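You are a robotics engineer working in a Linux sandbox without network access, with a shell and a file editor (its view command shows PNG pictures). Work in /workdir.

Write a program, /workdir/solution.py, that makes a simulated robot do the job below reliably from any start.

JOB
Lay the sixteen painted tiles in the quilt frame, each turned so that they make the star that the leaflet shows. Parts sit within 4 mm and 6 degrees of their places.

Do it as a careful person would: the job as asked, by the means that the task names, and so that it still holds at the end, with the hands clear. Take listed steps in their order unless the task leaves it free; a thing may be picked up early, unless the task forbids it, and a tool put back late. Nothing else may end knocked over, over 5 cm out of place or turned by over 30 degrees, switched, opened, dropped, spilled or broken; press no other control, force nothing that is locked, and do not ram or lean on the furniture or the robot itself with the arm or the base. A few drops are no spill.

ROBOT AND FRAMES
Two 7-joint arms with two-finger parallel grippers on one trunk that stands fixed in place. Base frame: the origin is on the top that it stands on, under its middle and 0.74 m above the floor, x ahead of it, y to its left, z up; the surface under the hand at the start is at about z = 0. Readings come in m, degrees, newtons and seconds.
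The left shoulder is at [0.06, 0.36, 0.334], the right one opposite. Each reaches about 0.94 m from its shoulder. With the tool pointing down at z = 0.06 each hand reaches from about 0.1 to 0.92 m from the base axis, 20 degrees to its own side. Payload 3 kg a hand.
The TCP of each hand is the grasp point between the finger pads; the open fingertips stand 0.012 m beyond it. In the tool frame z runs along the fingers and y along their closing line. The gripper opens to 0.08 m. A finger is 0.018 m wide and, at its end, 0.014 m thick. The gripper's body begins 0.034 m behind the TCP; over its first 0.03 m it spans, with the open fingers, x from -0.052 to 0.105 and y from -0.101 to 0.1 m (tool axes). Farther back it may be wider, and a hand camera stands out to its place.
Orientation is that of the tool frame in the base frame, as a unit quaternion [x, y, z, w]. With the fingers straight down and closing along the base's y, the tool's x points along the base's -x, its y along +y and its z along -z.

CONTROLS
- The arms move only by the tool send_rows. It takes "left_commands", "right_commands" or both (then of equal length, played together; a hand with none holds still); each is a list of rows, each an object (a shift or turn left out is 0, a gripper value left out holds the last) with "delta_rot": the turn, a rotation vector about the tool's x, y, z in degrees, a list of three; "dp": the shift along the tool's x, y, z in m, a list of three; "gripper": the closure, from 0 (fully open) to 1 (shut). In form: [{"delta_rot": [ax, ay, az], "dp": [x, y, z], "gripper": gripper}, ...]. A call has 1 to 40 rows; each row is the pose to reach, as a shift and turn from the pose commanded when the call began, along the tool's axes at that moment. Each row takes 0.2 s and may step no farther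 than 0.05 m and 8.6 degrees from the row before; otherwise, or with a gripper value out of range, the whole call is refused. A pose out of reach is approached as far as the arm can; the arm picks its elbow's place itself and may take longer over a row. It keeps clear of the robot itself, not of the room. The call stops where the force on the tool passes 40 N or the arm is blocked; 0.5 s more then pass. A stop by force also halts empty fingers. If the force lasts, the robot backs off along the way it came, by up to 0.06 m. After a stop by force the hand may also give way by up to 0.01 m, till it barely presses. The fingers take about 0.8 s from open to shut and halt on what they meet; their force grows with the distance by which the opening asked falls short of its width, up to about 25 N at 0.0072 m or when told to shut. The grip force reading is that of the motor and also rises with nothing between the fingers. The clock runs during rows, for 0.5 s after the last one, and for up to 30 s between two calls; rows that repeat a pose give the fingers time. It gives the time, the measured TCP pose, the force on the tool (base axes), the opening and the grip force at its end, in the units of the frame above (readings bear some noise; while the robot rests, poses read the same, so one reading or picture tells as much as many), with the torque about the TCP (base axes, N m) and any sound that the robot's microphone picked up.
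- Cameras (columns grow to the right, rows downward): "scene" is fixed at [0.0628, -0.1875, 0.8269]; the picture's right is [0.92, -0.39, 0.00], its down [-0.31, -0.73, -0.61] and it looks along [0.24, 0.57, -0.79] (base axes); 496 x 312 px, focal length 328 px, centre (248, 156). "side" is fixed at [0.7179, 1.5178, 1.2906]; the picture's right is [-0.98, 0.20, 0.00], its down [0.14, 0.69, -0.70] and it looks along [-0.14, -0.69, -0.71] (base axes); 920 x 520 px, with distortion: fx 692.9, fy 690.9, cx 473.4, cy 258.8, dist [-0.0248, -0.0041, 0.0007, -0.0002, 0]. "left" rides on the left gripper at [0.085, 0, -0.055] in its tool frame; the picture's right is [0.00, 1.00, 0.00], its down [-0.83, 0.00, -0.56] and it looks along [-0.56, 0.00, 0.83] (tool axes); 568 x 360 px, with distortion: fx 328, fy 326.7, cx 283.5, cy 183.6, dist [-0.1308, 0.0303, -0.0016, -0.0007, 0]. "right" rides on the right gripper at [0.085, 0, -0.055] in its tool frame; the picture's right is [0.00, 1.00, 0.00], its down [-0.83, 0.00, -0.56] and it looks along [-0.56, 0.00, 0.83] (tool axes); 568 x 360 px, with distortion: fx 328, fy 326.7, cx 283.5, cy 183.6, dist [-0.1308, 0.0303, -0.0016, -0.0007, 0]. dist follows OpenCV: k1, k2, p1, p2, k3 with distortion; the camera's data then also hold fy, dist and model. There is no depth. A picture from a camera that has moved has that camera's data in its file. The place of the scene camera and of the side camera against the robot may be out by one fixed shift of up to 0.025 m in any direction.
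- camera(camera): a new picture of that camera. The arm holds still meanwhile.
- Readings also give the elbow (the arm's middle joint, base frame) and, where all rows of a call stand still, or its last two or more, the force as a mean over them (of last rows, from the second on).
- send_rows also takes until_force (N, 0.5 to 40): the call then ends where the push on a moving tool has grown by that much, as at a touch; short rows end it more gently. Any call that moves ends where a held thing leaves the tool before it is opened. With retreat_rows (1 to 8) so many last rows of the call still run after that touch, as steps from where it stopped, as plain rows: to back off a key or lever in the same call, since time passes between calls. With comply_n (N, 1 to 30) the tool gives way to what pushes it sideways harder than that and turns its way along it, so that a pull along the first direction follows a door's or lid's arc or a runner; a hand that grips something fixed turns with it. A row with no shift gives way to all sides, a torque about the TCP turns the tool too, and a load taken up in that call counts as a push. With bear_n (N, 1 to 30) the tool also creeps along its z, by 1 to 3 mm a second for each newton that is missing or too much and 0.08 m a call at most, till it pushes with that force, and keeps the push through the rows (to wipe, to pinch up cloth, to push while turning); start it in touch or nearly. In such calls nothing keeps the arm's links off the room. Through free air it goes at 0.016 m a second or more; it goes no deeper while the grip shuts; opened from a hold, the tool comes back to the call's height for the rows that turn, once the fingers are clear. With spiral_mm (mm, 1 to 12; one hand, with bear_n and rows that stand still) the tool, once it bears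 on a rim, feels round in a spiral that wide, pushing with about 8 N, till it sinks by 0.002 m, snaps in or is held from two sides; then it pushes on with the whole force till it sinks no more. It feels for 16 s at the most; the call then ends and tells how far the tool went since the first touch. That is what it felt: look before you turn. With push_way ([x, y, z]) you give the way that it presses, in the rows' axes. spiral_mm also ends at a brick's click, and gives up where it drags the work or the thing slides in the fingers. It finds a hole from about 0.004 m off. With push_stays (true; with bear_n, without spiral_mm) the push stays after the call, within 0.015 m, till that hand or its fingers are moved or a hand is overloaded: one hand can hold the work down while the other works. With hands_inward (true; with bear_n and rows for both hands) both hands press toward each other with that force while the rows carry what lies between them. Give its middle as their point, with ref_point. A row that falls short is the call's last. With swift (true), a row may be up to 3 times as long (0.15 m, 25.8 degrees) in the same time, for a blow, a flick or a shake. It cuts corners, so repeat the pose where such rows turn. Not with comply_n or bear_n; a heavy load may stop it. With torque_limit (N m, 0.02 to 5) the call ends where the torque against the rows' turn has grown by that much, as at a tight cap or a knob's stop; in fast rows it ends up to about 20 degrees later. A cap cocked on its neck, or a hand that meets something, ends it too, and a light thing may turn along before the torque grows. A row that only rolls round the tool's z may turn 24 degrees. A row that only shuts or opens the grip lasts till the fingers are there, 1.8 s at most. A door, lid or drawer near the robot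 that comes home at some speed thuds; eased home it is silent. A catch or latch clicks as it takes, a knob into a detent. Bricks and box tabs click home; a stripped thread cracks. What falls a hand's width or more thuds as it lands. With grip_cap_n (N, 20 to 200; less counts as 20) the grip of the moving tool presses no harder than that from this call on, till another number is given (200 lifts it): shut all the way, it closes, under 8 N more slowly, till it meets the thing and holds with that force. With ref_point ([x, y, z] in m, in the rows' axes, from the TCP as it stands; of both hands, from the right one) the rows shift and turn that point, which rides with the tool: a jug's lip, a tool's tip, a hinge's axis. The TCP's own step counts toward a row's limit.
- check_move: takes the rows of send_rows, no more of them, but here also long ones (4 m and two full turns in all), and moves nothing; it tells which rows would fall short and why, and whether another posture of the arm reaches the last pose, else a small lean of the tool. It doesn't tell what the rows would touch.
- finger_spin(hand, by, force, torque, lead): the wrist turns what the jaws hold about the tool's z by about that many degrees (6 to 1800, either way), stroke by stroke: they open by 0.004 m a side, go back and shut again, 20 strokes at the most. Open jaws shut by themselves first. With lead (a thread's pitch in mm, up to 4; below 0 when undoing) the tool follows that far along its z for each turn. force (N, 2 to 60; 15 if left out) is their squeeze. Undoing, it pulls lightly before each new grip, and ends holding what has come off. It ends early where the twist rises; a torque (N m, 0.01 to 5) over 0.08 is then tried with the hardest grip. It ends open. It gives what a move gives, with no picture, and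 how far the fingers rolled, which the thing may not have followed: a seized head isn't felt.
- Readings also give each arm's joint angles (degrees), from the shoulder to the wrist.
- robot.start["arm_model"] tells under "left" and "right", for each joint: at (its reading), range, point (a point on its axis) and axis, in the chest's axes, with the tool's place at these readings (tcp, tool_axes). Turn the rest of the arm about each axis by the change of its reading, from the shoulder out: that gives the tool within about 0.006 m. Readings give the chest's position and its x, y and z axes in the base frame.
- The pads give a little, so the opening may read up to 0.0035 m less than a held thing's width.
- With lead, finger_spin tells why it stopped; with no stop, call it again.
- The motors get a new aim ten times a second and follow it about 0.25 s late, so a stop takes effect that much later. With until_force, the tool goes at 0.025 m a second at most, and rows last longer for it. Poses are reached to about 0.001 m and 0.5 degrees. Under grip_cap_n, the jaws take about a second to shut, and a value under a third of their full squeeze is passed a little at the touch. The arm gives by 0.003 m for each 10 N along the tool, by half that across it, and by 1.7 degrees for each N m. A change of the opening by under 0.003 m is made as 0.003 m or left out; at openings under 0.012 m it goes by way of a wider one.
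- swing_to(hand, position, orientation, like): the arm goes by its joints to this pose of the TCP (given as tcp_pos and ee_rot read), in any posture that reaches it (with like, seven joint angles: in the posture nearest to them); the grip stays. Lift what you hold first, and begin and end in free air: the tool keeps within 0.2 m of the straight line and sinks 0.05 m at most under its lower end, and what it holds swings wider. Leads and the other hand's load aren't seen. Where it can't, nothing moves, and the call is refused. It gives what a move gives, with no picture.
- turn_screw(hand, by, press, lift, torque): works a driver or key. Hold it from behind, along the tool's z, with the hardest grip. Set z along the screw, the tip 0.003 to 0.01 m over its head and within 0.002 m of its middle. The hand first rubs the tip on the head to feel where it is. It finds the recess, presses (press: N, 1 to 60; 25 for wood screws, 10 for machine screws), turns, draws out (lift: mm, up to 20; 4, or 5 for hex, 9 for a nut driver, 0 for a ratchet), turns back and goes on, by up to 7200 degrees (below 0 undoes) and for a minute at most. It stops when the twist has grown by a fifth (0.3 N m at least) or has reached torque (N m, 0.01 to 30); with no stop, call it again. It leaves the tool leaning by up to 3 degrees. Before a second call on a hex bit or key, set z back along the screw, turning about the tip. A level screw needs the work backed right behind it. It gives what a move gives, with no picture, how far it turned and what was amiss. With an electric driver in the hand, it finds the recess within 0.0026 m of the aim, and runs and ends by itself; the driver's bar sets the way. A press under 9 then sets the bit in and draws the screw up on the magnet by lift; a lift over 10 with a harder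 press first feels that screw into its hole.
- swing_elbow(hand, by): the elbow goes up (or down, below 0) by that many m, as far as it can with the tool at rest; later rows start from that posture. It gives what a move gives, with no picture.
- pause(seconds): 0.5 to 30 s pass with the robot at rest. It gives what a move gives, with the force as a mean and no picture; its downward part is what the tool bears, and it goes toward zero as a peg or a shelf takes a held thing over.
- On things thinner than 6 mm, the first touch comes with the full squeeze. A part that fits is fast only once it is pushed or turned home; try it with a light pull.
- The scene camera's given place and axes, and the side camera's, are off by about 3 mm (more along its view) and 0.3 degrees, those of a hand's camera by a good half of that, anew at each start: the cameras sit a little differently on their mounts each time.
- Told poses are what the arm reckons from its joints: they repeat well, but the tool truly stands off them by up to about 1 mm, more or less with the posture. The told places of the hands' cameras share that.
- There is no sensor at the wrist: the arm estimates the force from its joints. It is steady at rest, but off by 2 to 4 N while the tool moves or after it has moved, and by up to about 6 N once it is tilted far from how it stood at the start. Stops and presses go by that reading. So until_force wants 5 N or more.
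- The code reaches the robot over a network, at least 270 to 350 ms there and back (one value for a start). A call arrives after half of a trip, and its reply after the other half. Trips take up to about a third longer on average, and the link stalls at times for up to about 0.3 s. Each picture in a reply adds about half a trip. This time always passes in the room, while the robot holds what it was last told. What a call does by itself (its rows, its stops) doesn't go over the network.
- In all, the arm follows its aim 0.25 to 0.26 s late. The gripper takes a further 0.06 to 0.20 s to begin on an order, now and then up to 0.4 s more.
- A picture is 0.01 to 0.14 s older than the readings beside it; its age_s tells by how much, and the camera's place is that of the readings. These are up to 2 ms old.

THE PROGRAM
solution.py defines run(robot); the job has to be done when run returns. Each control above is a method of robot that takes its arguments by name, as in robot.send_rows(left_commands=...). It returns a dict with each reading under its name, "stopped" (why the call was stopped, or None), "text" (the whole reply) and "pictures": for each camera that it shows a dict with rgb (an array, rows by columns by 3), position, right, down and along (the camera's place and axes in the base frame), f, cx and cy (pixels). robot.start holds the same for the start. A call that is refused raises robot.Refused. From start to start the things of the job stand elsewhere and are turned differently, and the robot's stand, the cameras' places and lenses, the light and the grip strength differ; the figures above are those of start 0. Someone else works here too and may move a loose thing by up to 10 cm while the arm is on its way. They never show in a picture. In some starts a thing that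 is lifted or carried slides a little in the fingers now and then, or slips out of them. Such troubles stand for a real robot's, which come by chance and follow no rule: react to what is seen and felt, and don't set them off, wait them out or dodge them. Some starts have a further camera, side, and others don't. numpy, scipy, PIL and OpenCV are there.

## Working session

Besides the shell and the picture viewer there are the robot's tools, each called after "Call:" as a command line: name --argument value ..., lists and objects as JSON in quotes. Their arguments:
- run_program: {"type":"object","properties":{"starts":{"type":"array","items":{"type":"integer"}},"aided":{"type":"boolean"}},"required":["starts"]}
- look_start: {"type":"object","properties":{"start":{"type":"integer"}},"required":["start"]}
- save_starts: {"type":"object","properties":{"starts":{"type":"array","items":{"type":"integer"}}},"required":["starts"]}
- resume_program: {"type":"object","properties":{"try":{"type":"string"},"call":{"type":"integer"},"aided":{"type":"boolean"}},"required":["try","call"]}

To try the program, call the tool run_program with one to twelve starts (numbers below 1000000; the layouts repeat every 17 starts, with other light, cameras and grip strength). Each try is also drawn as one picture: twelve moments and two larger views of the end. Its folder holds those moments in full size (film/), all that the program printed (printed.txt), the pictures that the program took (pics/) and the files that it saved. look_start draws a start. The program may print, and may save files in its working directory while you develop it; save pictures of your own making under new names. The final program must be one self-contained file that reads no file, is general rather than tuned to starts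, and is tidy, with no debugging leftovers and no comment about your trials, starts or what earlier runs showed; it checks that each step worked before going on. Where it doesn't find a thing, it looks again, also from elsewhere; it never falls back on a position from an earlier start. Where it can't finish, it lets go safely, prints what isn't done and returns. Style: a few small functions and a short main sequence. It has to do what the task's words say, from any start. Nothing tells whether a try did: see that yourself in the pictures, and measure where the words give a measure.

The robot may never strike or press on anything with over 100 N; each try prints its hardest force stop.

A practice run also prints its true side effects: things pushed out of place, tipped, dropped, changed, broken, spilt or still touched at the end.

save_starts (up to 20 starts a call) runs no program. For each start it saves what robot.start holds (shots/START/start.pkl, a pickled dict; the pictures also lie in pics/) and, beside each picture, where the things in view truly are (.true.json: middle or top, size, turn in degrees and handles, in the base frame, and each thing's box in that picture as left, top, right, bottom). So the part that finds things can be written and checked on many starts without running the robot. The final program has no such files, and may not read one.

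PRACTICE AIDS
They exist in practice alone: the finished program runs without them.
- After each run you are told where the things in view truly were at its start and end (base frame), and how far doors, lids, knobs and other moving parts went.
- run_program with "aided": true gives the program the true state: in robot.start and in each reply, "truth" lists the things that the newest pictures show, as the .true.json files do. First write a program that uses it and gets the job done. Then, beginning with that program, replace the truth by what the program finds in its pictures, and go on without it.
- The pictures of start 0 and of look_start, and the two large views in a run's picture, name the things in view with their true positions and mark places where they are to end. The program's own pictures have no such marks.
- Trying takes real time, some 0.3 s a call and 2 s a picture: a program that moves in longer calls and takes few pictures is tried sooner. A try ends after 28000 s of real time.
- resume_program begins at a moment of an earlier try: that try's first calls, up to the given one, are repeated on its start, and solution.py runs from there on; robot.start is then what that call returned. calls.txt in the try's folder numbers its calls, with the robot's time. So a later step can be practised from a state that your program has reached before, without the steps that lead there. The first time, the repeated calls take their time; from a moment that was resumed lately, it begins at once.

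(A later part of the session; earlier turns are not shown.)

View /workdir/tmp/a.png

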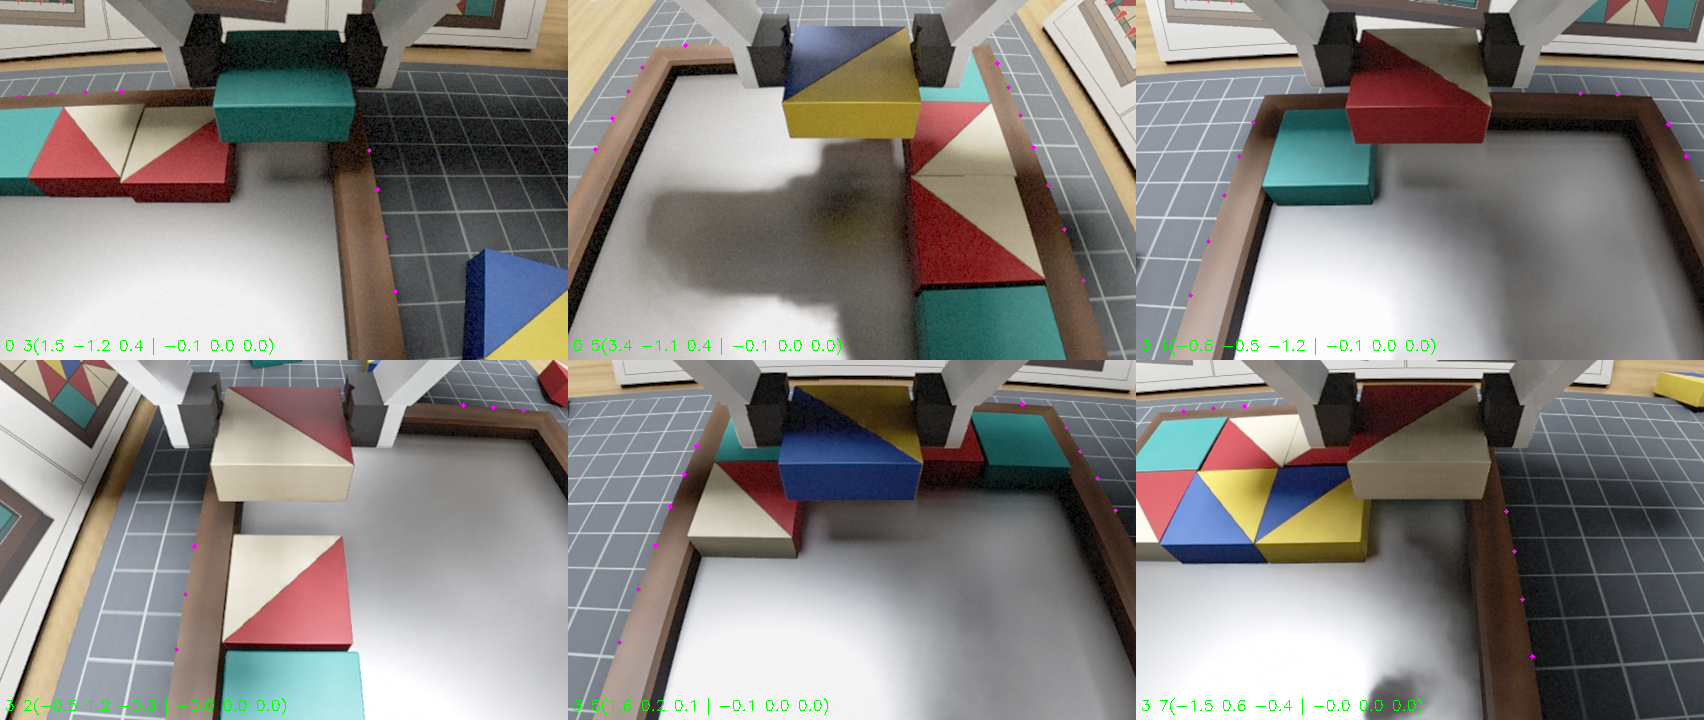

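```bash
cd /workdir && cat dev/mk.sh && wc -l src/* && cat src/a_geom.py src/dbg.py src/b_view.py
```

```text
cd /workdir; cat src/a_geom.py src/dbg.py src/b_view.py src/c_tiles.py src/d_arm.py $(ls src/e_*.py src/f_*.py 2>/dev/null) > dev/lib.py
  120 src/a_geom.py
  184 src/b_view.py
  161 src/c_tiles.py
  108 src/d_arm.py
   14 src/dbg.py
  123 src/e_bench.py
  347 src/f_job.py
 1057 total
"""Lay sixteen painted tiles in the quilt frame, row by row, so that they make the leaflet's star.

Poses are 4 x 4 matrices in the base frame, with z up when the thing lies level.
  tile:    origin in the middle of its top; its dark colour fills the (+x, +y) corner
  frame:   origin in the middle of its rim's top; x points to the leaflet
  leaflet: origin in the middle of its foot; x points away from the reader
  hand:    origin at the TCP; z points up the fingers, which close along y; the camera looks along +x
"""
from copy import copy
from dataclasses import dataclass
from itertools import islice, product

import cv2
import numpy as np
from scipy.optimize import least_squares
from scipy.spatial.transform import Rotation

DEG = np.pi / 180
SIDE, THICK, PITCH = 0.040, 0.016, 0.0405
MAT, FLOOR, RIM, RIM_IN, RIM_OUT = 0.008, 0.020, 0.030, 0.081, 0.097
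LAID = FLOOR + THICK
SHEET_HALF, SHEET_LONG, SHEET_SLOPE = 0.214, 0.305, 60 * DEG
TIP, OPEN, AJAR = 0.012, 0.052, 0.0445
SHALLOW, DEEP = 0.0055, 0.009
CARRY, HIGH, TOUCH = 0.078, 0.35, 7
HUES = {"red": (-3, 11), "blue": (222, 18), "teal": (174, 20)}
LOOSE = np.array([0.005, 0.005, 0.005, 8 * DEG, 8 * DEG, 8 * DEG])
SURE = 0.35

# The leaflet's star, from its far left corner on: each tile's colour and its quarter turns in the frame.
STAR = [("teal", 0), ("red", 1), ("red", 2), ("teal", 0),
        ("red", 3), ("blue", 1), ("blue", 0), ("red", 0),
        ("red", 2), ("blue", 2), ("blue", 3), ("red", 1),
        ("teal", 0), ("red", 0), ("red", 3), ("teal", 0)]


class Trouble(Exception):
    """A step did not work."""


class OutOfReach(Trouble):
    """An arm has no clear grip on a tile."""


# ---------------------------------------------------------------- poses

def poses(values):
    """Poses from rows of x, y, z, yaw and the two parts of the tilt."""
    values = np.atleast_2d(values)
    tilt = Rotation.from_rotvec(np.c_[values[:, 4:], np.zeros(len(values))])
    result = np.tile(np.eye(4), (len(values), 1, 1))
    result[:, :3, :3] = (tilt * Rotation.from_rotvec(values[:, 3:4] * [0, 0, 1])).as_matrix()
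    result[:, :3, 3] = values[:, :3]
    return result


def pose(x=0.0, y=0.0, z=0.0, yaw=0.0, roll=0.0, lean=0.0):
    return poses([x, y, z, yaw, roll, lean])[0]


def values_of(at):
    axis = np.cross([0, 0, 1], at[:3, 2])
    tilt = axis / max(np.linalg.norm(axis), 1e-9) * tilt_of(at)
    level = Rotation.from_rotvec(-tilt).apply(at[:3, 0])
    return np.r_[at[:3, 3], np.arctan2(level[1], level[0]), tilt[:2]]


def from_axes(position, axes):
    at = np.eye(4)
    at[:3, :3], at[:3, 3] = Rotation.from_matrix(np.transpose(axes)).as_matrix(), position
    return at


def tilt_of(at):
    return np.arccos(np.clip(at[2, 2], -1, 1))


def apply(at, points):
    """Points (n x 3) as seen from outside one pose or each of many."""
    return points @ np.swapaxes(at[..., :3, :3], -1, -2) + at[..., None, :3, 3]


def relative(origin, at):
    return np.linalg.inv(origin) @ at


def apart(a, b):
    return np.linalg.norm(a[:2, 3] - b[:2, 3])


def angle_between(a, b):
    return Rotation.from_matrix(relative(a, b)[:3, :3]).magnitude()


def height(at, z):
    return pose(z=z - at[2, 3]) @ at


def levelled(at):
    return pose(*values_of(at)[:4])


def quarter_turns(at):
    return [at @ pose(yaw=k * 90 * DEG) for k in range(4)]


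def wrap(angle, period=2 * np.pi):
    return (angle + period / 2) % period - period / 2


def grid(*axes):
    return np.stack(np.meshgrid(*axes, indexing="ij"), -1).reshape(-1, len(axes)).astype(float)


def outline(half, count):
    """Points along the sides of a square, and the outward direction at each."""
    outward = np.repeat([[1.0, 0, 0], [0, 1, 0], [-1, 0, 0], [0, -1, 0]], count, axis=0)
    along = np.tile(np.linspace(-half, half, count + 2)[1:-1], 4)
    return half * outward + along[:, None] * np.cross([0, 0, 1], outward), outward

import pickle, sys, time  # DEBUG
np.set_printoptions(suppress=True, linewidth=250, precision=4)  # DEBUG
_F = []; _SHOTS = []  # DEBUG
def log(*a):  # DEBUG
    if not _F: _F.append(open('log.txt', 'w'))  # DEBUG
    print(*a, file=_F[0], flush=True)  # DEBUG
def fmt(at):  # DEBUG
    return 'None' if at is None else '(%.1f %.1f %.1f | %.1f %.1f %.1f)' % tuple(values_of(at) * [1000, 1000, 1000, 1 / DEG, 1 / DEG, 1 / DEG])  # DEBUG
def record(arm):  # DEBUG
    r = arm.robot.camera(camera=arm.name); p = r["pictures"][arm.name]  # DEBUG
    tag = sys._getframe(2).f_code.co_name + '<' + sys._getframe(3).f_code.co_name  # DEBUG
    _SHOTS.append(1); log('  look', len(_SHOTS) - 1, tag)  # DEBUG
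    with open('shots.pkl', 'ab') as f: pickle.dump(dict(pic={**p, 'rgb': cv2.imencode('.png', p['rgb'])[1]}, name=arm.name, mount=arm.mount, mount_error=arm.mount_error, width=arm.width, truth=r.get('truth'), tag=tag), f)  # DEBUG
    return View(p, arm)  # DEBUG

# ---------------------------------------------------------------- seeing

class View:
    """A hand camera's picture, with the part that the fingers hide left out."""

    def __init__(self, picture, arm):
        self.picture, self.layers = picture, {}
        self.told = from_axes(picture["position"], [picture[k] for k in ("right", "down", "along")])
        self.camera = self.told @ arm.mount_error
        self.hand = self.told @ np.linalg.inv(arm.mount)
        self.rgb = cv2.GaussianBlur(np.float32(picture["rgb"]) / 255, (0, 0), 0.7)
        self.open = np.ones(self.rgb.shape[:2], bool)
        for finger in fingers(arm.width):
            for part in (finger[finger[:, 2] < 0.012], finger[finger[:, 2] > 0.005]):
                self.open &= ~self.cover(apply(self.hand, part), 5)

    def project(self, points, camera=None):
        camera, p = self.camera if camera is None else camera, self.picture
        local = (points - camera[:3, 3]) @ camera[:3, :3]
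        x, y = (np.clip(local[..., k] / np.maximum(local[..., 2], 1e-3), -3, 3) for k in (0, 1))
        k1, k2, p1, p2, k3 = p.get("dist", np.zeros(5))
        r = np.minimum(x * x + y * y, 2)
        bend = 1 + r * (k1 + r * (k2 + r * k3)) + 2 * (p1 * y + p2 * x)
        return np.stack([p["cx"] + p["f"] * (x * bend + p2 * r),
                         p["cy"] + p.get("fy", p["f"]) * (y * bend + p1 * r)], -1)

    def locate(self, pixel, z):
        """The point at height z that shows at a pixel."""
        p = self.picture
        lens = np.array([[p["f"], 0, p["cx"]], [0, p.get("fy", p["f"]), p["cy"]], [0, 0, 1]])
        x, y = cv2.undistortPoints(np.float64([[pixel]]), lens, np.float64(p.get("dist", np.zeros(5))))[0, 0]
        ray = self.camera[:3, :3] @ [x, y, 1]
        return self.camera[:3, 3] + ray * (z - self.camera[2, 3]) / min(ray[2], -1e-3)

    def read(self, pixels, image=None):
        """The image's values at pixels, and which of these are in sight."""
        image = self.rgb if image is None else image
        size = np.array(self.open.shape[::-1])
        whole = np.clip(np.rint(pixels), 0, size - 1).astype(int)
        within = (np.abs(whole - pixels) < 0.6).all(-1)
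        return image[whole[..., 1], whole[..., 0]], within & self.open[whole[..., 1], whole[..., 0]]

    def cover(self, points, margin):
        """The pixels that a convex body hides."""
        mask = np.zeros(self.open.shape, np.uint8)
        hull = cv2.convexHull(np.int32(np.rint(self.project(points))))
        cv2.fillConvexPoly(mask, hull, 1)
        cv2.polylines(mask, [hull], True, 1, 2 * margin + 1)
        return mask > 0

    def pixel_size(self, at):
        return np.linalg.norm(at[:3, 3] - self.camera[:3, 3]) / self.picture["f"]

    def likeness(self, hue, width, least_saturation=0.3):
        """For each pixel, from 0 to 1, how well it has a hue."""
        h, s, v = cv2.split(cv2.cvtColor(cv2.GaussianBlur(self.rgb, (0, 0), 0.7), cv2.COLOR_RGB2HSV))
        return (ramp(width - np.abs(wrap(h - hue, 360)), 6) * ramp(s - least_saturation, 0.15)
                * ramp(s * v - 0.04, 0.03))

    def paints(self, colour):
        """For each pixel its log colour and its likeness to a tile's dark half, light half and shaded side."""
        if colour not in self.layers:
            dark, brightest = self.likeness(*HUES[colour]), self.rgb.max(2)
            light = {"teal": dark, "blue": self.likeness(54, 16, 0.2),
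                     "red": ramp(self.rgb.min(2) / (brightest + 0.01) - 0.55, 0.15)}[colour]
            shaded = np.maximum(dark, 0.8 * ramp(0.14 - brightest, 0.08))
            self.layers[colour] = np.dstack([np.log(self.rgb + 0.08), dark, light, shaded])
        return self.layers[colour]


def ramp(value, width):
    return np.clip(0.5 + value / width, 0, 1)


def best_pose(score, seeds, spread, rounds=7):
    """The pose that scores best, and its score, by a random search that narrows round the best seeds."""
    chance, values = np.random.default_rng(0), np.atleast_2d(seeds)
    for k in range(rounds + 1):
        marks = np.concatenate([score(poses(part)) for part in np.array_split(values, len(values) // 4000 + 1)])
        best = values[np.argsort(-marks)[:12]]
        brood = np.repeat(best, 300 // len(best), axis=0)
        values = np.vstack([best, brood + chance.normal(size=brood.shape) * spread * 0.7 ** k])
    return poses(best[0])[0], marks.max()


def find_edges(view, at, marks, length, reach, departure):
    """Across each mark of an outline, find where the picture's colour departs from that on the inside.

    Gives the marks that were found, their pixels and the picture's direction across the edge."""
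    points, outward = marks
    middle = view.project(apply(at, points))
    along = view.project(apply(at, points + np.cross([0, 0, 1], outward) * length / 2)) - middle
    across = along[:, ::-1] * [1, -1] / np.maximum(np.linalg.norm(along, axis=1, keepdims=True), 1e-6)
    span = ((view.project(apply(at, points + outward * reach)) - middle) * across).sum(1)
    offsets = np.copysign(np.abs(span) + 2.5, span)[:, None] * np.linspace(-1, 1, 41)
    pixels = (middle[:, None, None] + offsets[:, :, None, None] * across[:, None, None]
              + np.linspace(-1, 1, 15)[:, None] * along[:, None, None])
    colours = cv2.remap(view.rgb, np.float32(pixels.reshape(-1, 15, 2)), None, cv2.INTER_LINEAR)
    levels = departure(colours.reshape(len(points), 41, 15, 3).mean(2))
    slope = np.gradient(levels, axis=1)
    peak = offsets[np.arange(len(points)), slope.argmax(1)]
    near = np.abs(offsets - peak[:, None]) < 2.5
    weight = np.maximum(slope - 0.4 * slope.max(1, keepdims=True), 0) * near + 1e-12
    shift = (weight * offsets).sum(1) / weight.sum(1)
    good = view.read(pixels)[1].all((1, 2)) & ((slope * near).sum(1) > 0.03) & (np.abs(peak) < np.abs(span) + 1.5)
    return points[good], (middle + shift[:, None] * across)[good], across[good]


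def misfit(view, at, edges, camera=None):
    points, pixels, across = edges
    return ((view.project(apply(at, points), camera) - pixels) * across).sum(1)


def solve(errors, start):
    """The numbers, in units of their own doubt, that bring the errors (in pixels) down; outliers count little."""
    def cost(x):
        e = errors(x) / 0.4
        return np.r_[np.sign(e) * np.sqrt(2 * np.log1p(e * e / 2)), x]
    return least_squares(cost, start, method="lm", max_nfev=300).x


def rim_edges(view, frame, reach):
    return find_edges(view, frame, outline(RIM_OUT, 9), 0.018, reach, lambda rgb: rgb[..., 2] - rgb[..., 0])


def frame_score(view):
    """A function that tells how much poses look like a brown rim with something else within and around."""
    brown = view.likeness(20, 12, 0.22)
    points, outward = outline((RIM_IN + RIM_OUT) / 2, 7)

    def score(at):
        (rim, a), (inner, b), (outer, c) = (view.read(view.project(apply(at, points + outward * shift)), brown)
                                            for shift in (0, -0.015, 0.015))
        return (rim * (1 - inner) * (1 - outer) * (a & b & c)).mean(-1)
    return score


def fit_frame(view, frame, reaches=(0.006, 0.003, 0.001), doubt=(0.005, 0.005, 0, 3 * DEG)):
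    """The frame's pose fitted to its rim's outer edge, and how many marks bear out its x and its y."""
    x = np.zeros(4)
    for reach in reaches:
        edges = rim_edges(view, frame @ pose(*x * doubt), reach)
        x = solve(lambda x: misfit(view, frame @ pose(*x * doubt), edges), x)
    frame = frame @ pose(*x * doubt)
    agreed = edges[0][np.abs(misfit(view, frame, edges)) < 1.5]
    return frame, (np.abs(agreed[:, :2]) > RIM_OUT - 1e-4).sum(0)


def find_frame(view, near, radius):
    """The frame's pose, turned the least from the pose near which it is sought, or None."""
    x, y, _, yaw = values_of(near)[:4]
    steps = np.arange(-radius, radius + 1e-6, 0.01)
    seeds = grid(x + steps, y + steps, [RIM], yaw + np.arange(-45, 45, 7.5) * DEG, [0], [0])
    frame, mark = best_pose(frame_score(view), seeds, [0.004, 0.004, 0, 3 * DEG, 0, 0], 3)
    frame, support = fit_frame(view, frame)
    return frame if mark > 0.25 and support.min() >= 4 and support.sum() >= 12 else None


def on_sheet(points):
    """Points of the leaflet, given to the right of and up from the middle of its foot."""
    return np.c_[points[:, 1] * np.cos(SHEET_SLOPE), -points[:, 0], points[:, 1] * np.sin(SHEET_SLOPE)]


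def find_leaflet(view, frame):
    """The leaflet's pose, found by where its pictures stand on the white, or None."""
    spots = grid(np.arange(-0.204, 0.21, 0.017), np.arange(0.008, 0.24, 0.02))
    ink = np.zeros(len(spots))
    for right, up, half, shade in [(-0.020, 0.070, 0.053, 1), (0.128, 0.064, 0.053, 1), (-0.156, 0.058, 0.04, 0.5),
                                   (-0.156, 0.190, 0.04, 0.4), (-0.053, 0.195, 0.04, 0.3),
                                   (0.048, 0.195, 0.04, 0.4), (0.146, 0.193, 0.04, 0.5)]:
        ink += shade * ramp(half - np.abs(spots - [right, up]).max(1), 0.02)
    dark = -cv2.GaussianBlur(np.log(view.rgb.min(2) + 0.1), (0, 0), 4)

    def score(at):
        shown, seen = view.read(view.project(apply(at, on_sheet(spots))), dark)
        count = seen.sum(1, keepdims=True) + 1e-9
        a, b = ((v - (v * seen).sum(1, keepdims=True) / count) * seen for v in (shown, ink))
        return (a * b).sum(1) / np.sqrt((a * a).sum(1) * (b * b).sum(1) + 1e-9) * (seen.mean(1) > 0.5)
    seeds = grid(np.arange(0.1, 0.36, 0.02), np.arange(-0.24, 0.25, 0.02), [-RIM], np.arange(-30, 31, 6) * DEG, [0], [0])
    offset, mark = best_pose(lambda at: score(frame @ at), seeds, [0.008, 0.008, 0, 3 * DEG, 0, 0], 5)
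    log('leaflet', mark, fmt(offset))  # DEBUG
    return frame @ offset if mark > 0.7 else None
```

```bash
cd /workdir && cat src/c_tiles.py src/d_arm.py
```

```text
def fit_mount(views, frame):
    """The error of a camera's given place on its hand, and the frame's pose, from several views of the frame."""
    def guess(x):
        error = from_axes(x[:3] * [0.002, 0.002, 0.003], Rotation.from_rotvec(x[3:6] * 0.25 * DEG).as_matrix())
        return error, frame @ pose(x[6] * 0.01, x[7] * 0.01, 0, x[8] * 3 * DEG)

    def errors(x):
        error, at = guess(x)
        wider = np.diag([1 + x[9] * 0.002] * 2 + [1, 1])
        return np.concatenate([misfit(v, at @ wider, e, v.told @ error) for v, e in zip(views, edges)])
    edges = [rim_edges(view, fit_frame(view, frame)[0], 0.002) for view in views]
    best = solve(errors, np.zeros(10))
    log('mount', best, len(errors(best)), np.percentile(np.abs(errors(best)), [50, 80]))  # DEBUG
    return guess(best) if np.percentile(np.abs(errors(best)), 80) < 1.2 else None


@dataclass(eq=False)
class Tile:
    colour: str
    at: np.ndarray
    doubt: float


def corners(at, margin=0.0):
    half = SIDE / 2 + margin
    return apply(at, grid([-half, half], [-half, half], [0, -THICK]))


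def tile_marks(colour, count):
    """Marks along the edges of a tile's top and along the line between its two colours."""
    points, outward = outline(SIDE / 2, count)
    if colour == "teal":
        return points, outward
    diagonal = np.outer(np.linspace(-0.3, 0.3, count) * SIDE, [1, -1, 0])
    return np.vstack([points, diagonal]), np.vstack([outward, np.tile([-0.7071, -0.7071, 0], (count, 1))])


def tile_score(view, colour, near):
    """A function that tells, from 0 to 1, how much poses look like a tile of that colour."""
    image, inset = view.paints(colour), max(0.0015, 1.7 * view.pixel_size(near))
    points, outward = tile_marks(colour, 6)
    field = grid(*[np.linspace(-0.012, 0.012, 3)] * 2, [0])
    inside = np.vstack([points - outward * inset, field[np.abs(field.sum(1)) > 0.001]])
    is_dark = inside.sum(1) > 0
    rim, way = outline(SIDE / 2, 4)
    rim, way = (part[(rim.sum(1) > 0) | (colour == "teal")] for part in (rim, way))

    def read(at, spots):
        return view.read(view.project(apply(at, spots)), image)

    def top(at):
        (inner, seen), (outer, seen_outer) = read(at, inside), read(at, points + outward * inset)
        own = np.where(is_dark[:, None], *(np.median(inner[:, k, :3], 1, keepdims=True) for k in (is_dark, ~is_dark)))
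        paint = np.where(is_dark, inner[..., 3], inner[..., 4]) / (1 + ((inner[..., :3] - own) ** 2).sum(2))
        step = np.linalg.norm(inner[:, :len(points), :3] - outer[..., :3], axis=2)
        paint[:, :len(points)] *= np.where(seen_outer, step / (step + 0.15), 0.6)
        paint = np.where(seen, paint, 0.4)
        lighter = np.median((outer[..., :3].max(2) - inner[:, :len(points), :3].max(2))[:, -6:], 1)
        plausible = 1 if colour == "teal" else 0.3 + 0.7 * ramp(lighter + 0.25, 0.3)
        return np.sqrt(paint[:, is_dark].mean(1) * paint[:, ~is_dark].mean(1)) * plausible

    def flanks(at):
        eye = np.einsum("nij,ni->nj", at[:, :3, :3], view.camera[:3, 3] - at[:, :3, 3])
        facing = eye @ way.T > SIDE / 2
        drop = facing[..., None] * np.array([0, 0, -THICK])
        side, seen = read(at, rim + drop * 0.6)
        faults = (1 - side[..., 5]) * seen * facing
        for margin in (inset, inset + 0.004):
            beyond, seen = read(at, rim + drop + way * margin)
            faults = faults + beyond[..., 3] * seen
        return np.exp(-0.5 * faults.mean(1)) * (eye[:, 2] > 0.2 * np.linalg.norm(eye, axis=1))
    return lambda at: top(at) * flanks(at)


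def off_inside(rgb):
    return np.linalg.norm(rgb - rgb[:, :5].mean(1, keepdims=True), axis=2)


def fit_tile(view, colour, at, doubt=LOOSE):
    """A tile's pose fitted to the edges of its top, and from 0 to 1 how well the picture bears it out.

    doubt tells how far off the given pose may be, in the tile's own x, y, z, yaw, roll and lean."""
    marks, fitted = tile_marks(colour, 6), at
    for reach in (0.0025, 0.0015, 0.0007):
        edges = find_edges(view, fitted, marks, 0.005, reach, off_inside)
        fitted = at @ pose(*solve(lambda x: misfit(view, at @ pose(*x * doubt), edges), np.zeros(6)) * doubt)
    agreed = (np.abs(misfit(view, fitted, edges)) < 1).sum()
    in_sight = view.read(view.project(apply(fitted, marks[0])))[1].sum()
    fit_tile.info = tile_score(view, colour, at)(fitted[None])[0], agreed / max(in_sight, 12)  # DEBUG
    return fitted, tile_score(view, colour, at)(fitted[None])[0] * np.sqrt(agreed / max(in_sight, 12))


def tile_at(view, colour, pixel, heights):
    """The pose of the tile whose dark colour shows round a pixel, and how sure it is."""
    seeds = np.array([np.r_[view.locate(pixel, z - depth)[:2], z, yaw * DEG, 0, 0] for z in heights
                      for depth in (0, 0.004, 0.008) for yaw in range(0, 90 if colour == "teal" else 360, 10)])
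    if colour != "teal":
        seeds[:, :2] = apply(poses(seeds), np.array([[-SIDE / 6, -SIDE / 6, 0]]))[:, 0, :2]
    score = tile_score(view, colour, pose(*seeds[0]))
    tilted = (seeds[:, None] + grid([0], [0], [0], [0], *[[-13 * DEG, 0, 13 * DEG]] * 2)).reshape(-1, 6)
    guesses = [best_pose(score, seeds, [0.004, 0.004, 0.001, 6 * DEG, 0, 0], 4)[0],
               best_pose(score, tilted, [0.004, 0.004, 0.002, 6 * DEG, 7 * DEG, 7 * DEG])[0]]
    return max((fit_tile(view, colour, guess) for guess in guesses), key=lambda fit: fit[1])


def find_tiles(view, hidden, frame):
    """The tiles that show outside the hidden pixels."""
    tiles = []
    for colour in HUES:
        mask = np.uint8((view.paints(colour)[..., 3] > 0.5) & view.open & ~hidden)
        for _ in range(14):
            depth = cv2.distanceTransform(np.pad(mask, 1), cv2.DIST_L2, 3)[1:-1, 1:-1]
            _, thickness, _, peak = cv2.minMaxLoc(depth)
            if thickness < 2:
                break
            spot = pose(*view.locate(peak, MAT + THICK))
            size = view.pixel_size(spot)
            patch = cv2.circle(np.zeros_like(mask), peak, int(0.03 / min(size, 0.002)), 1, -1) & mask
            labels = cv2.connectedComponents(patch)[1]
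            patch = labels == labels[peak[::-1]]
            if size < 0.0022 and 0.003 < thickness * size < 0.032:
                heights = [THICK, MAT + THICK] + [LAID, LAID + THICK] * bool(apart(spot, frame) < 0.17)
                at, sure = tile_at(view, colour, np.argwhere(patch).mean(0)[::-1], heights)
                in_sight = view.read(view.project(corners(at, 0.002)))[1]
                if sure > SURE and in_sight.mean() > 0.7:
                    tiles.append(Tile(colour, at, 8 * size if in_sight.all() and sure > 0.5 else 0.025))
                    tiles[-1].sure = sure  # DEBUG
                    patch = view.cover(corners(at), 3)
            mask[patch] = 0
            cv2.circle(mask, peak, int(thickness), 0, -1)
    return tiles



def fit_held(view, colour, held):
    """The pose in the hand of the tile between the fingers, and the share of its edges that bear it out.

    The crease between its top and the side that faces the camera hardly shows, so that side's outline is used."""
    turn = pose(yaw=round(values_of(held)[3] / (90 * DEG)) * 90 * DEG)
    flank = turn.T @ pose(-SIDE / 2, 0, -THICK / 2, lean=-90 * DEG)
    (points, outward), (rim, way) = tile_marks(colour, 6), outline(SIDE / 2, 5)
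    on_top, on_flank = apply(turn, outward)[:, 0] > -0.9, way[:, 0] < 0.9
    faces = [(np.eye(4), (points[on_top], outward[on_top])),
             (flank, (rim[on_flank] * [THICK / SIDE, 1, 1], way[on_flank]))]

    def shifted(x):
        return view.hand @ held @ turn.T @ pose(*x * [0.0015, 0.0015, 0.0012, DEG, DEG, 0.7 * DEG]) @ turn

    def errors(x, edges):
        return np.concatenate([misfit(view, shifted(x) @ face, found) for (face, _), found in zip(faces, edges)])

    def fit(x):
        for reach in (0.0008, 0.0004):
            edges = [find_edges(view, shifted(x) @ face, marks, 0.003, reach, off_inside) for face, marks in faces]
            x = solve(lambda x: errors(x, edges), x)
        return (np.abs(errors(x, edges)) < 0.8).sum(), x
    agreed, best = max(map(fit, grid([0, -1.2, 1.2, -2.4, 2.4], [0, -1, 1], [0], [0], [0], [0])),
                       key=lambda result: result[0] - 0.4 * result[1] @ result[1])
    in_sight = sum(view.read(view.project(apply(shifted(best) @ face, marks[0])))[1].sum() for face, marks in faces)
    return relative(view.hand, shifted(best)), agreed / max(in_sight, 15)

# ---------------------------------------------------------------- moving

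def fingers(width):
    """Points on the two fingers, in the hand's axes."""
    levels = [(-TIP, 0.009, 0.0, 0.014), (0.0, 0.009, 0.0, 0.015), (0.009, 0.009, 0.0, 0.016), (0.036, 0.011, 0.012, 0.028)]
    finger = np.vstack([grid(np.linspace(-half, half, 4), width / 2 + np.linspace(inner, outer, 3), [z])
                        for z, half, inner, outer in levels])
    return finger, finger * [1, -1, 1]


class Arm:
    """One arm: its latest readings, its moves and its camera."""

    def __init__(self, robot, name):
        self.robot, self.name, self.reply = robot, name, robot.start
        model, picture = robot.start["arm_model"][name], robot.start["pictures"][name]
        self.side = 1 if name == "left" else -1
        self.foot = pose(*np.add(robot.start["chest position"], model["point"][0])[:2])
        hand = from_axes(self.read("tcp_pos"), np.array(model["tool_axes"]) * [[-1], [1], [-1]])
        self.mount = relative(hand, from_axes(picture["position"], [picture[k] for k in ("right", "down", "along")]))
        self.mount_error, self.calibrated, self.shut = np.eye(4), False, False

    def read(self, what):
        return self.reply[f"{self.name}_{what}"]

    @property
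    def width(self):
        return self.read("gripper_width")

    @property
    def holds(self):
        return self.shut and abs(self.width - SIDE) < 0.004

    @property
    def at(self):
        return from_axes(self.read("tcp_pos"), (Rotation.from_quat(self.read("ee_rot")).as_matrix() * [-1, 1, -1]).T)

    def bearing(self, at):
        return np.arctan2(*(at - self.foot)[1::-1, 3])

    def twist(self, at):
        """How far the wrist's last joint is from the middle of its range at a pose."""
        return wrap(values_of(at)[3] - self.bearing(at) + self.side * 45 * DEG)

    def path(self, stops, step=0.04):
        """Poses a row apart from here through the stops, turning the way that the wrist allows."""
        result = []
        for start, end in zip([self.at] + stops, stops):
            a, b = values_of(start), values_of(end)
            spin = self.twist(end) - self.twist(start)
            b[3] = a[3] + spin + wrap(b[3] - a[3] - spin)
            count = int(max(np.linalg.norm((b - a)[:3]) / step, np.abs(b - a)[3:].sum() / (8 * DEG))) + 1
            shares = np.ones(1) if count == 1 else np.r_[0.3, 0.7, np.ones(count - 2), 0.7, 0.3]
            result += list(poses(a + np.outer(np.cumsum(shares) / count, b - a)))
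        return result

    def rows(self, path):
        rows, before, flip = [], np.zeros(3), np.array([-1, 1, -1])
        for step in relative(self.at, np.array(path)):
            turn = Rotation.from_matrix(step[:3, :3]).as_rotvec(degrees=True)
            if np.linalg.norm(turn - before) > 180:
                turn *= 1 - 360 / np.linalg.norm(turn)
            rows.append({"dp": (step[:3, 3] * flip).tolist(), "delta_rot": (turn * flip).tolist()})
            before = turn
        return {f"{self.name}_commands": rows}

    def reaches(self, stops):
        path = self.path(stops)
        reply = self.robot.check_move(**self.rows(path[::-(len(path) // 40 + 1)][::-1]))
        if "would fall short" in reply["text"]: log('   ', reply["text"])  # DEBUG
        return f"{self.name} hand would fall short" not in reply

    def go(self, *stops, step=0.04, **options):
        """Move through the stops and come to rest; tells whether nothing stopped the arm."""
        path = self.path(list(stops), step)
        path += path[-1:] * 2
        for first in range(0, len(path), 40):
            self.reply = self.robot.send_rows(**self.rows(path[first:first + 40]), **options)
            log('  go', self.name, fmt(stops[-1]), 'err', np.round((self.at[:3,3]-stops[-1][:3,3])*1000,1), self.read('force'), self.read('joint angles'), self.width, self.reply['clock'], self.reply['stopped'] or '', [l for l in self.reply['text'].split('\n') if 'sound' in l or 'heard' in l] or '')  # DEBUG
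            if self.reply["stopped"]:
                return False
        return np.linalg.norm((self.at - stops[-1])[:3, 3]) < 0.008

    def creep(self, *stops):
        """Move slowly through the stops, ending at a light touch; gives the height that is left to go."""
        self.go(*stops, step=0.004, until_force=TOUCH)
        return self.at[2, 3] - stops[-1][2, 3]

    def swing(self, goal, facing=None):
        """Go by the joints to a high pose, ending with the elbow upright and the shoulder facing it or another pose."""
        hand, shoulder = (-self.side * self.bearing(at) / DEG for at in (goal, goal if facing is None else facing))
        upright = [shoulder, 0, hand - shoulder, 120, 0, 60, self.side * self.twist(goal) / DEG - 45]
        self.reply = self.robot.swing_to(hand=self.name, position=goal[:3, 3].tolist(), like=list(map(float, upright)),
                                         orientation=Rotation.from_matrix(goal[:3, :3] * [-1, 1, -1]).as_quat().tolist())
        log('  swing', self.name, fmt(goal), fmt(self.at), self.read('joint angles'), self.reply['clock'], self.reply['stopped'] or '')  # DEBUG

    def grip(self, width):
        if abs(width - self.width) < 0.001:
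            return
        self.reply = self.robot.send_rows(**{f"{self.name}_commands": [{"gripper": 1 - width / 0.08}]})
        self.shut = width == 0
        log('  grip', self.name, width, self.width, self.read('force'))  # DEBUG

    def look(self):
        return record(self)  # DEBUG
        return View(self.robot.camera(camera=self.name)["pictures"][self.name], self)
```

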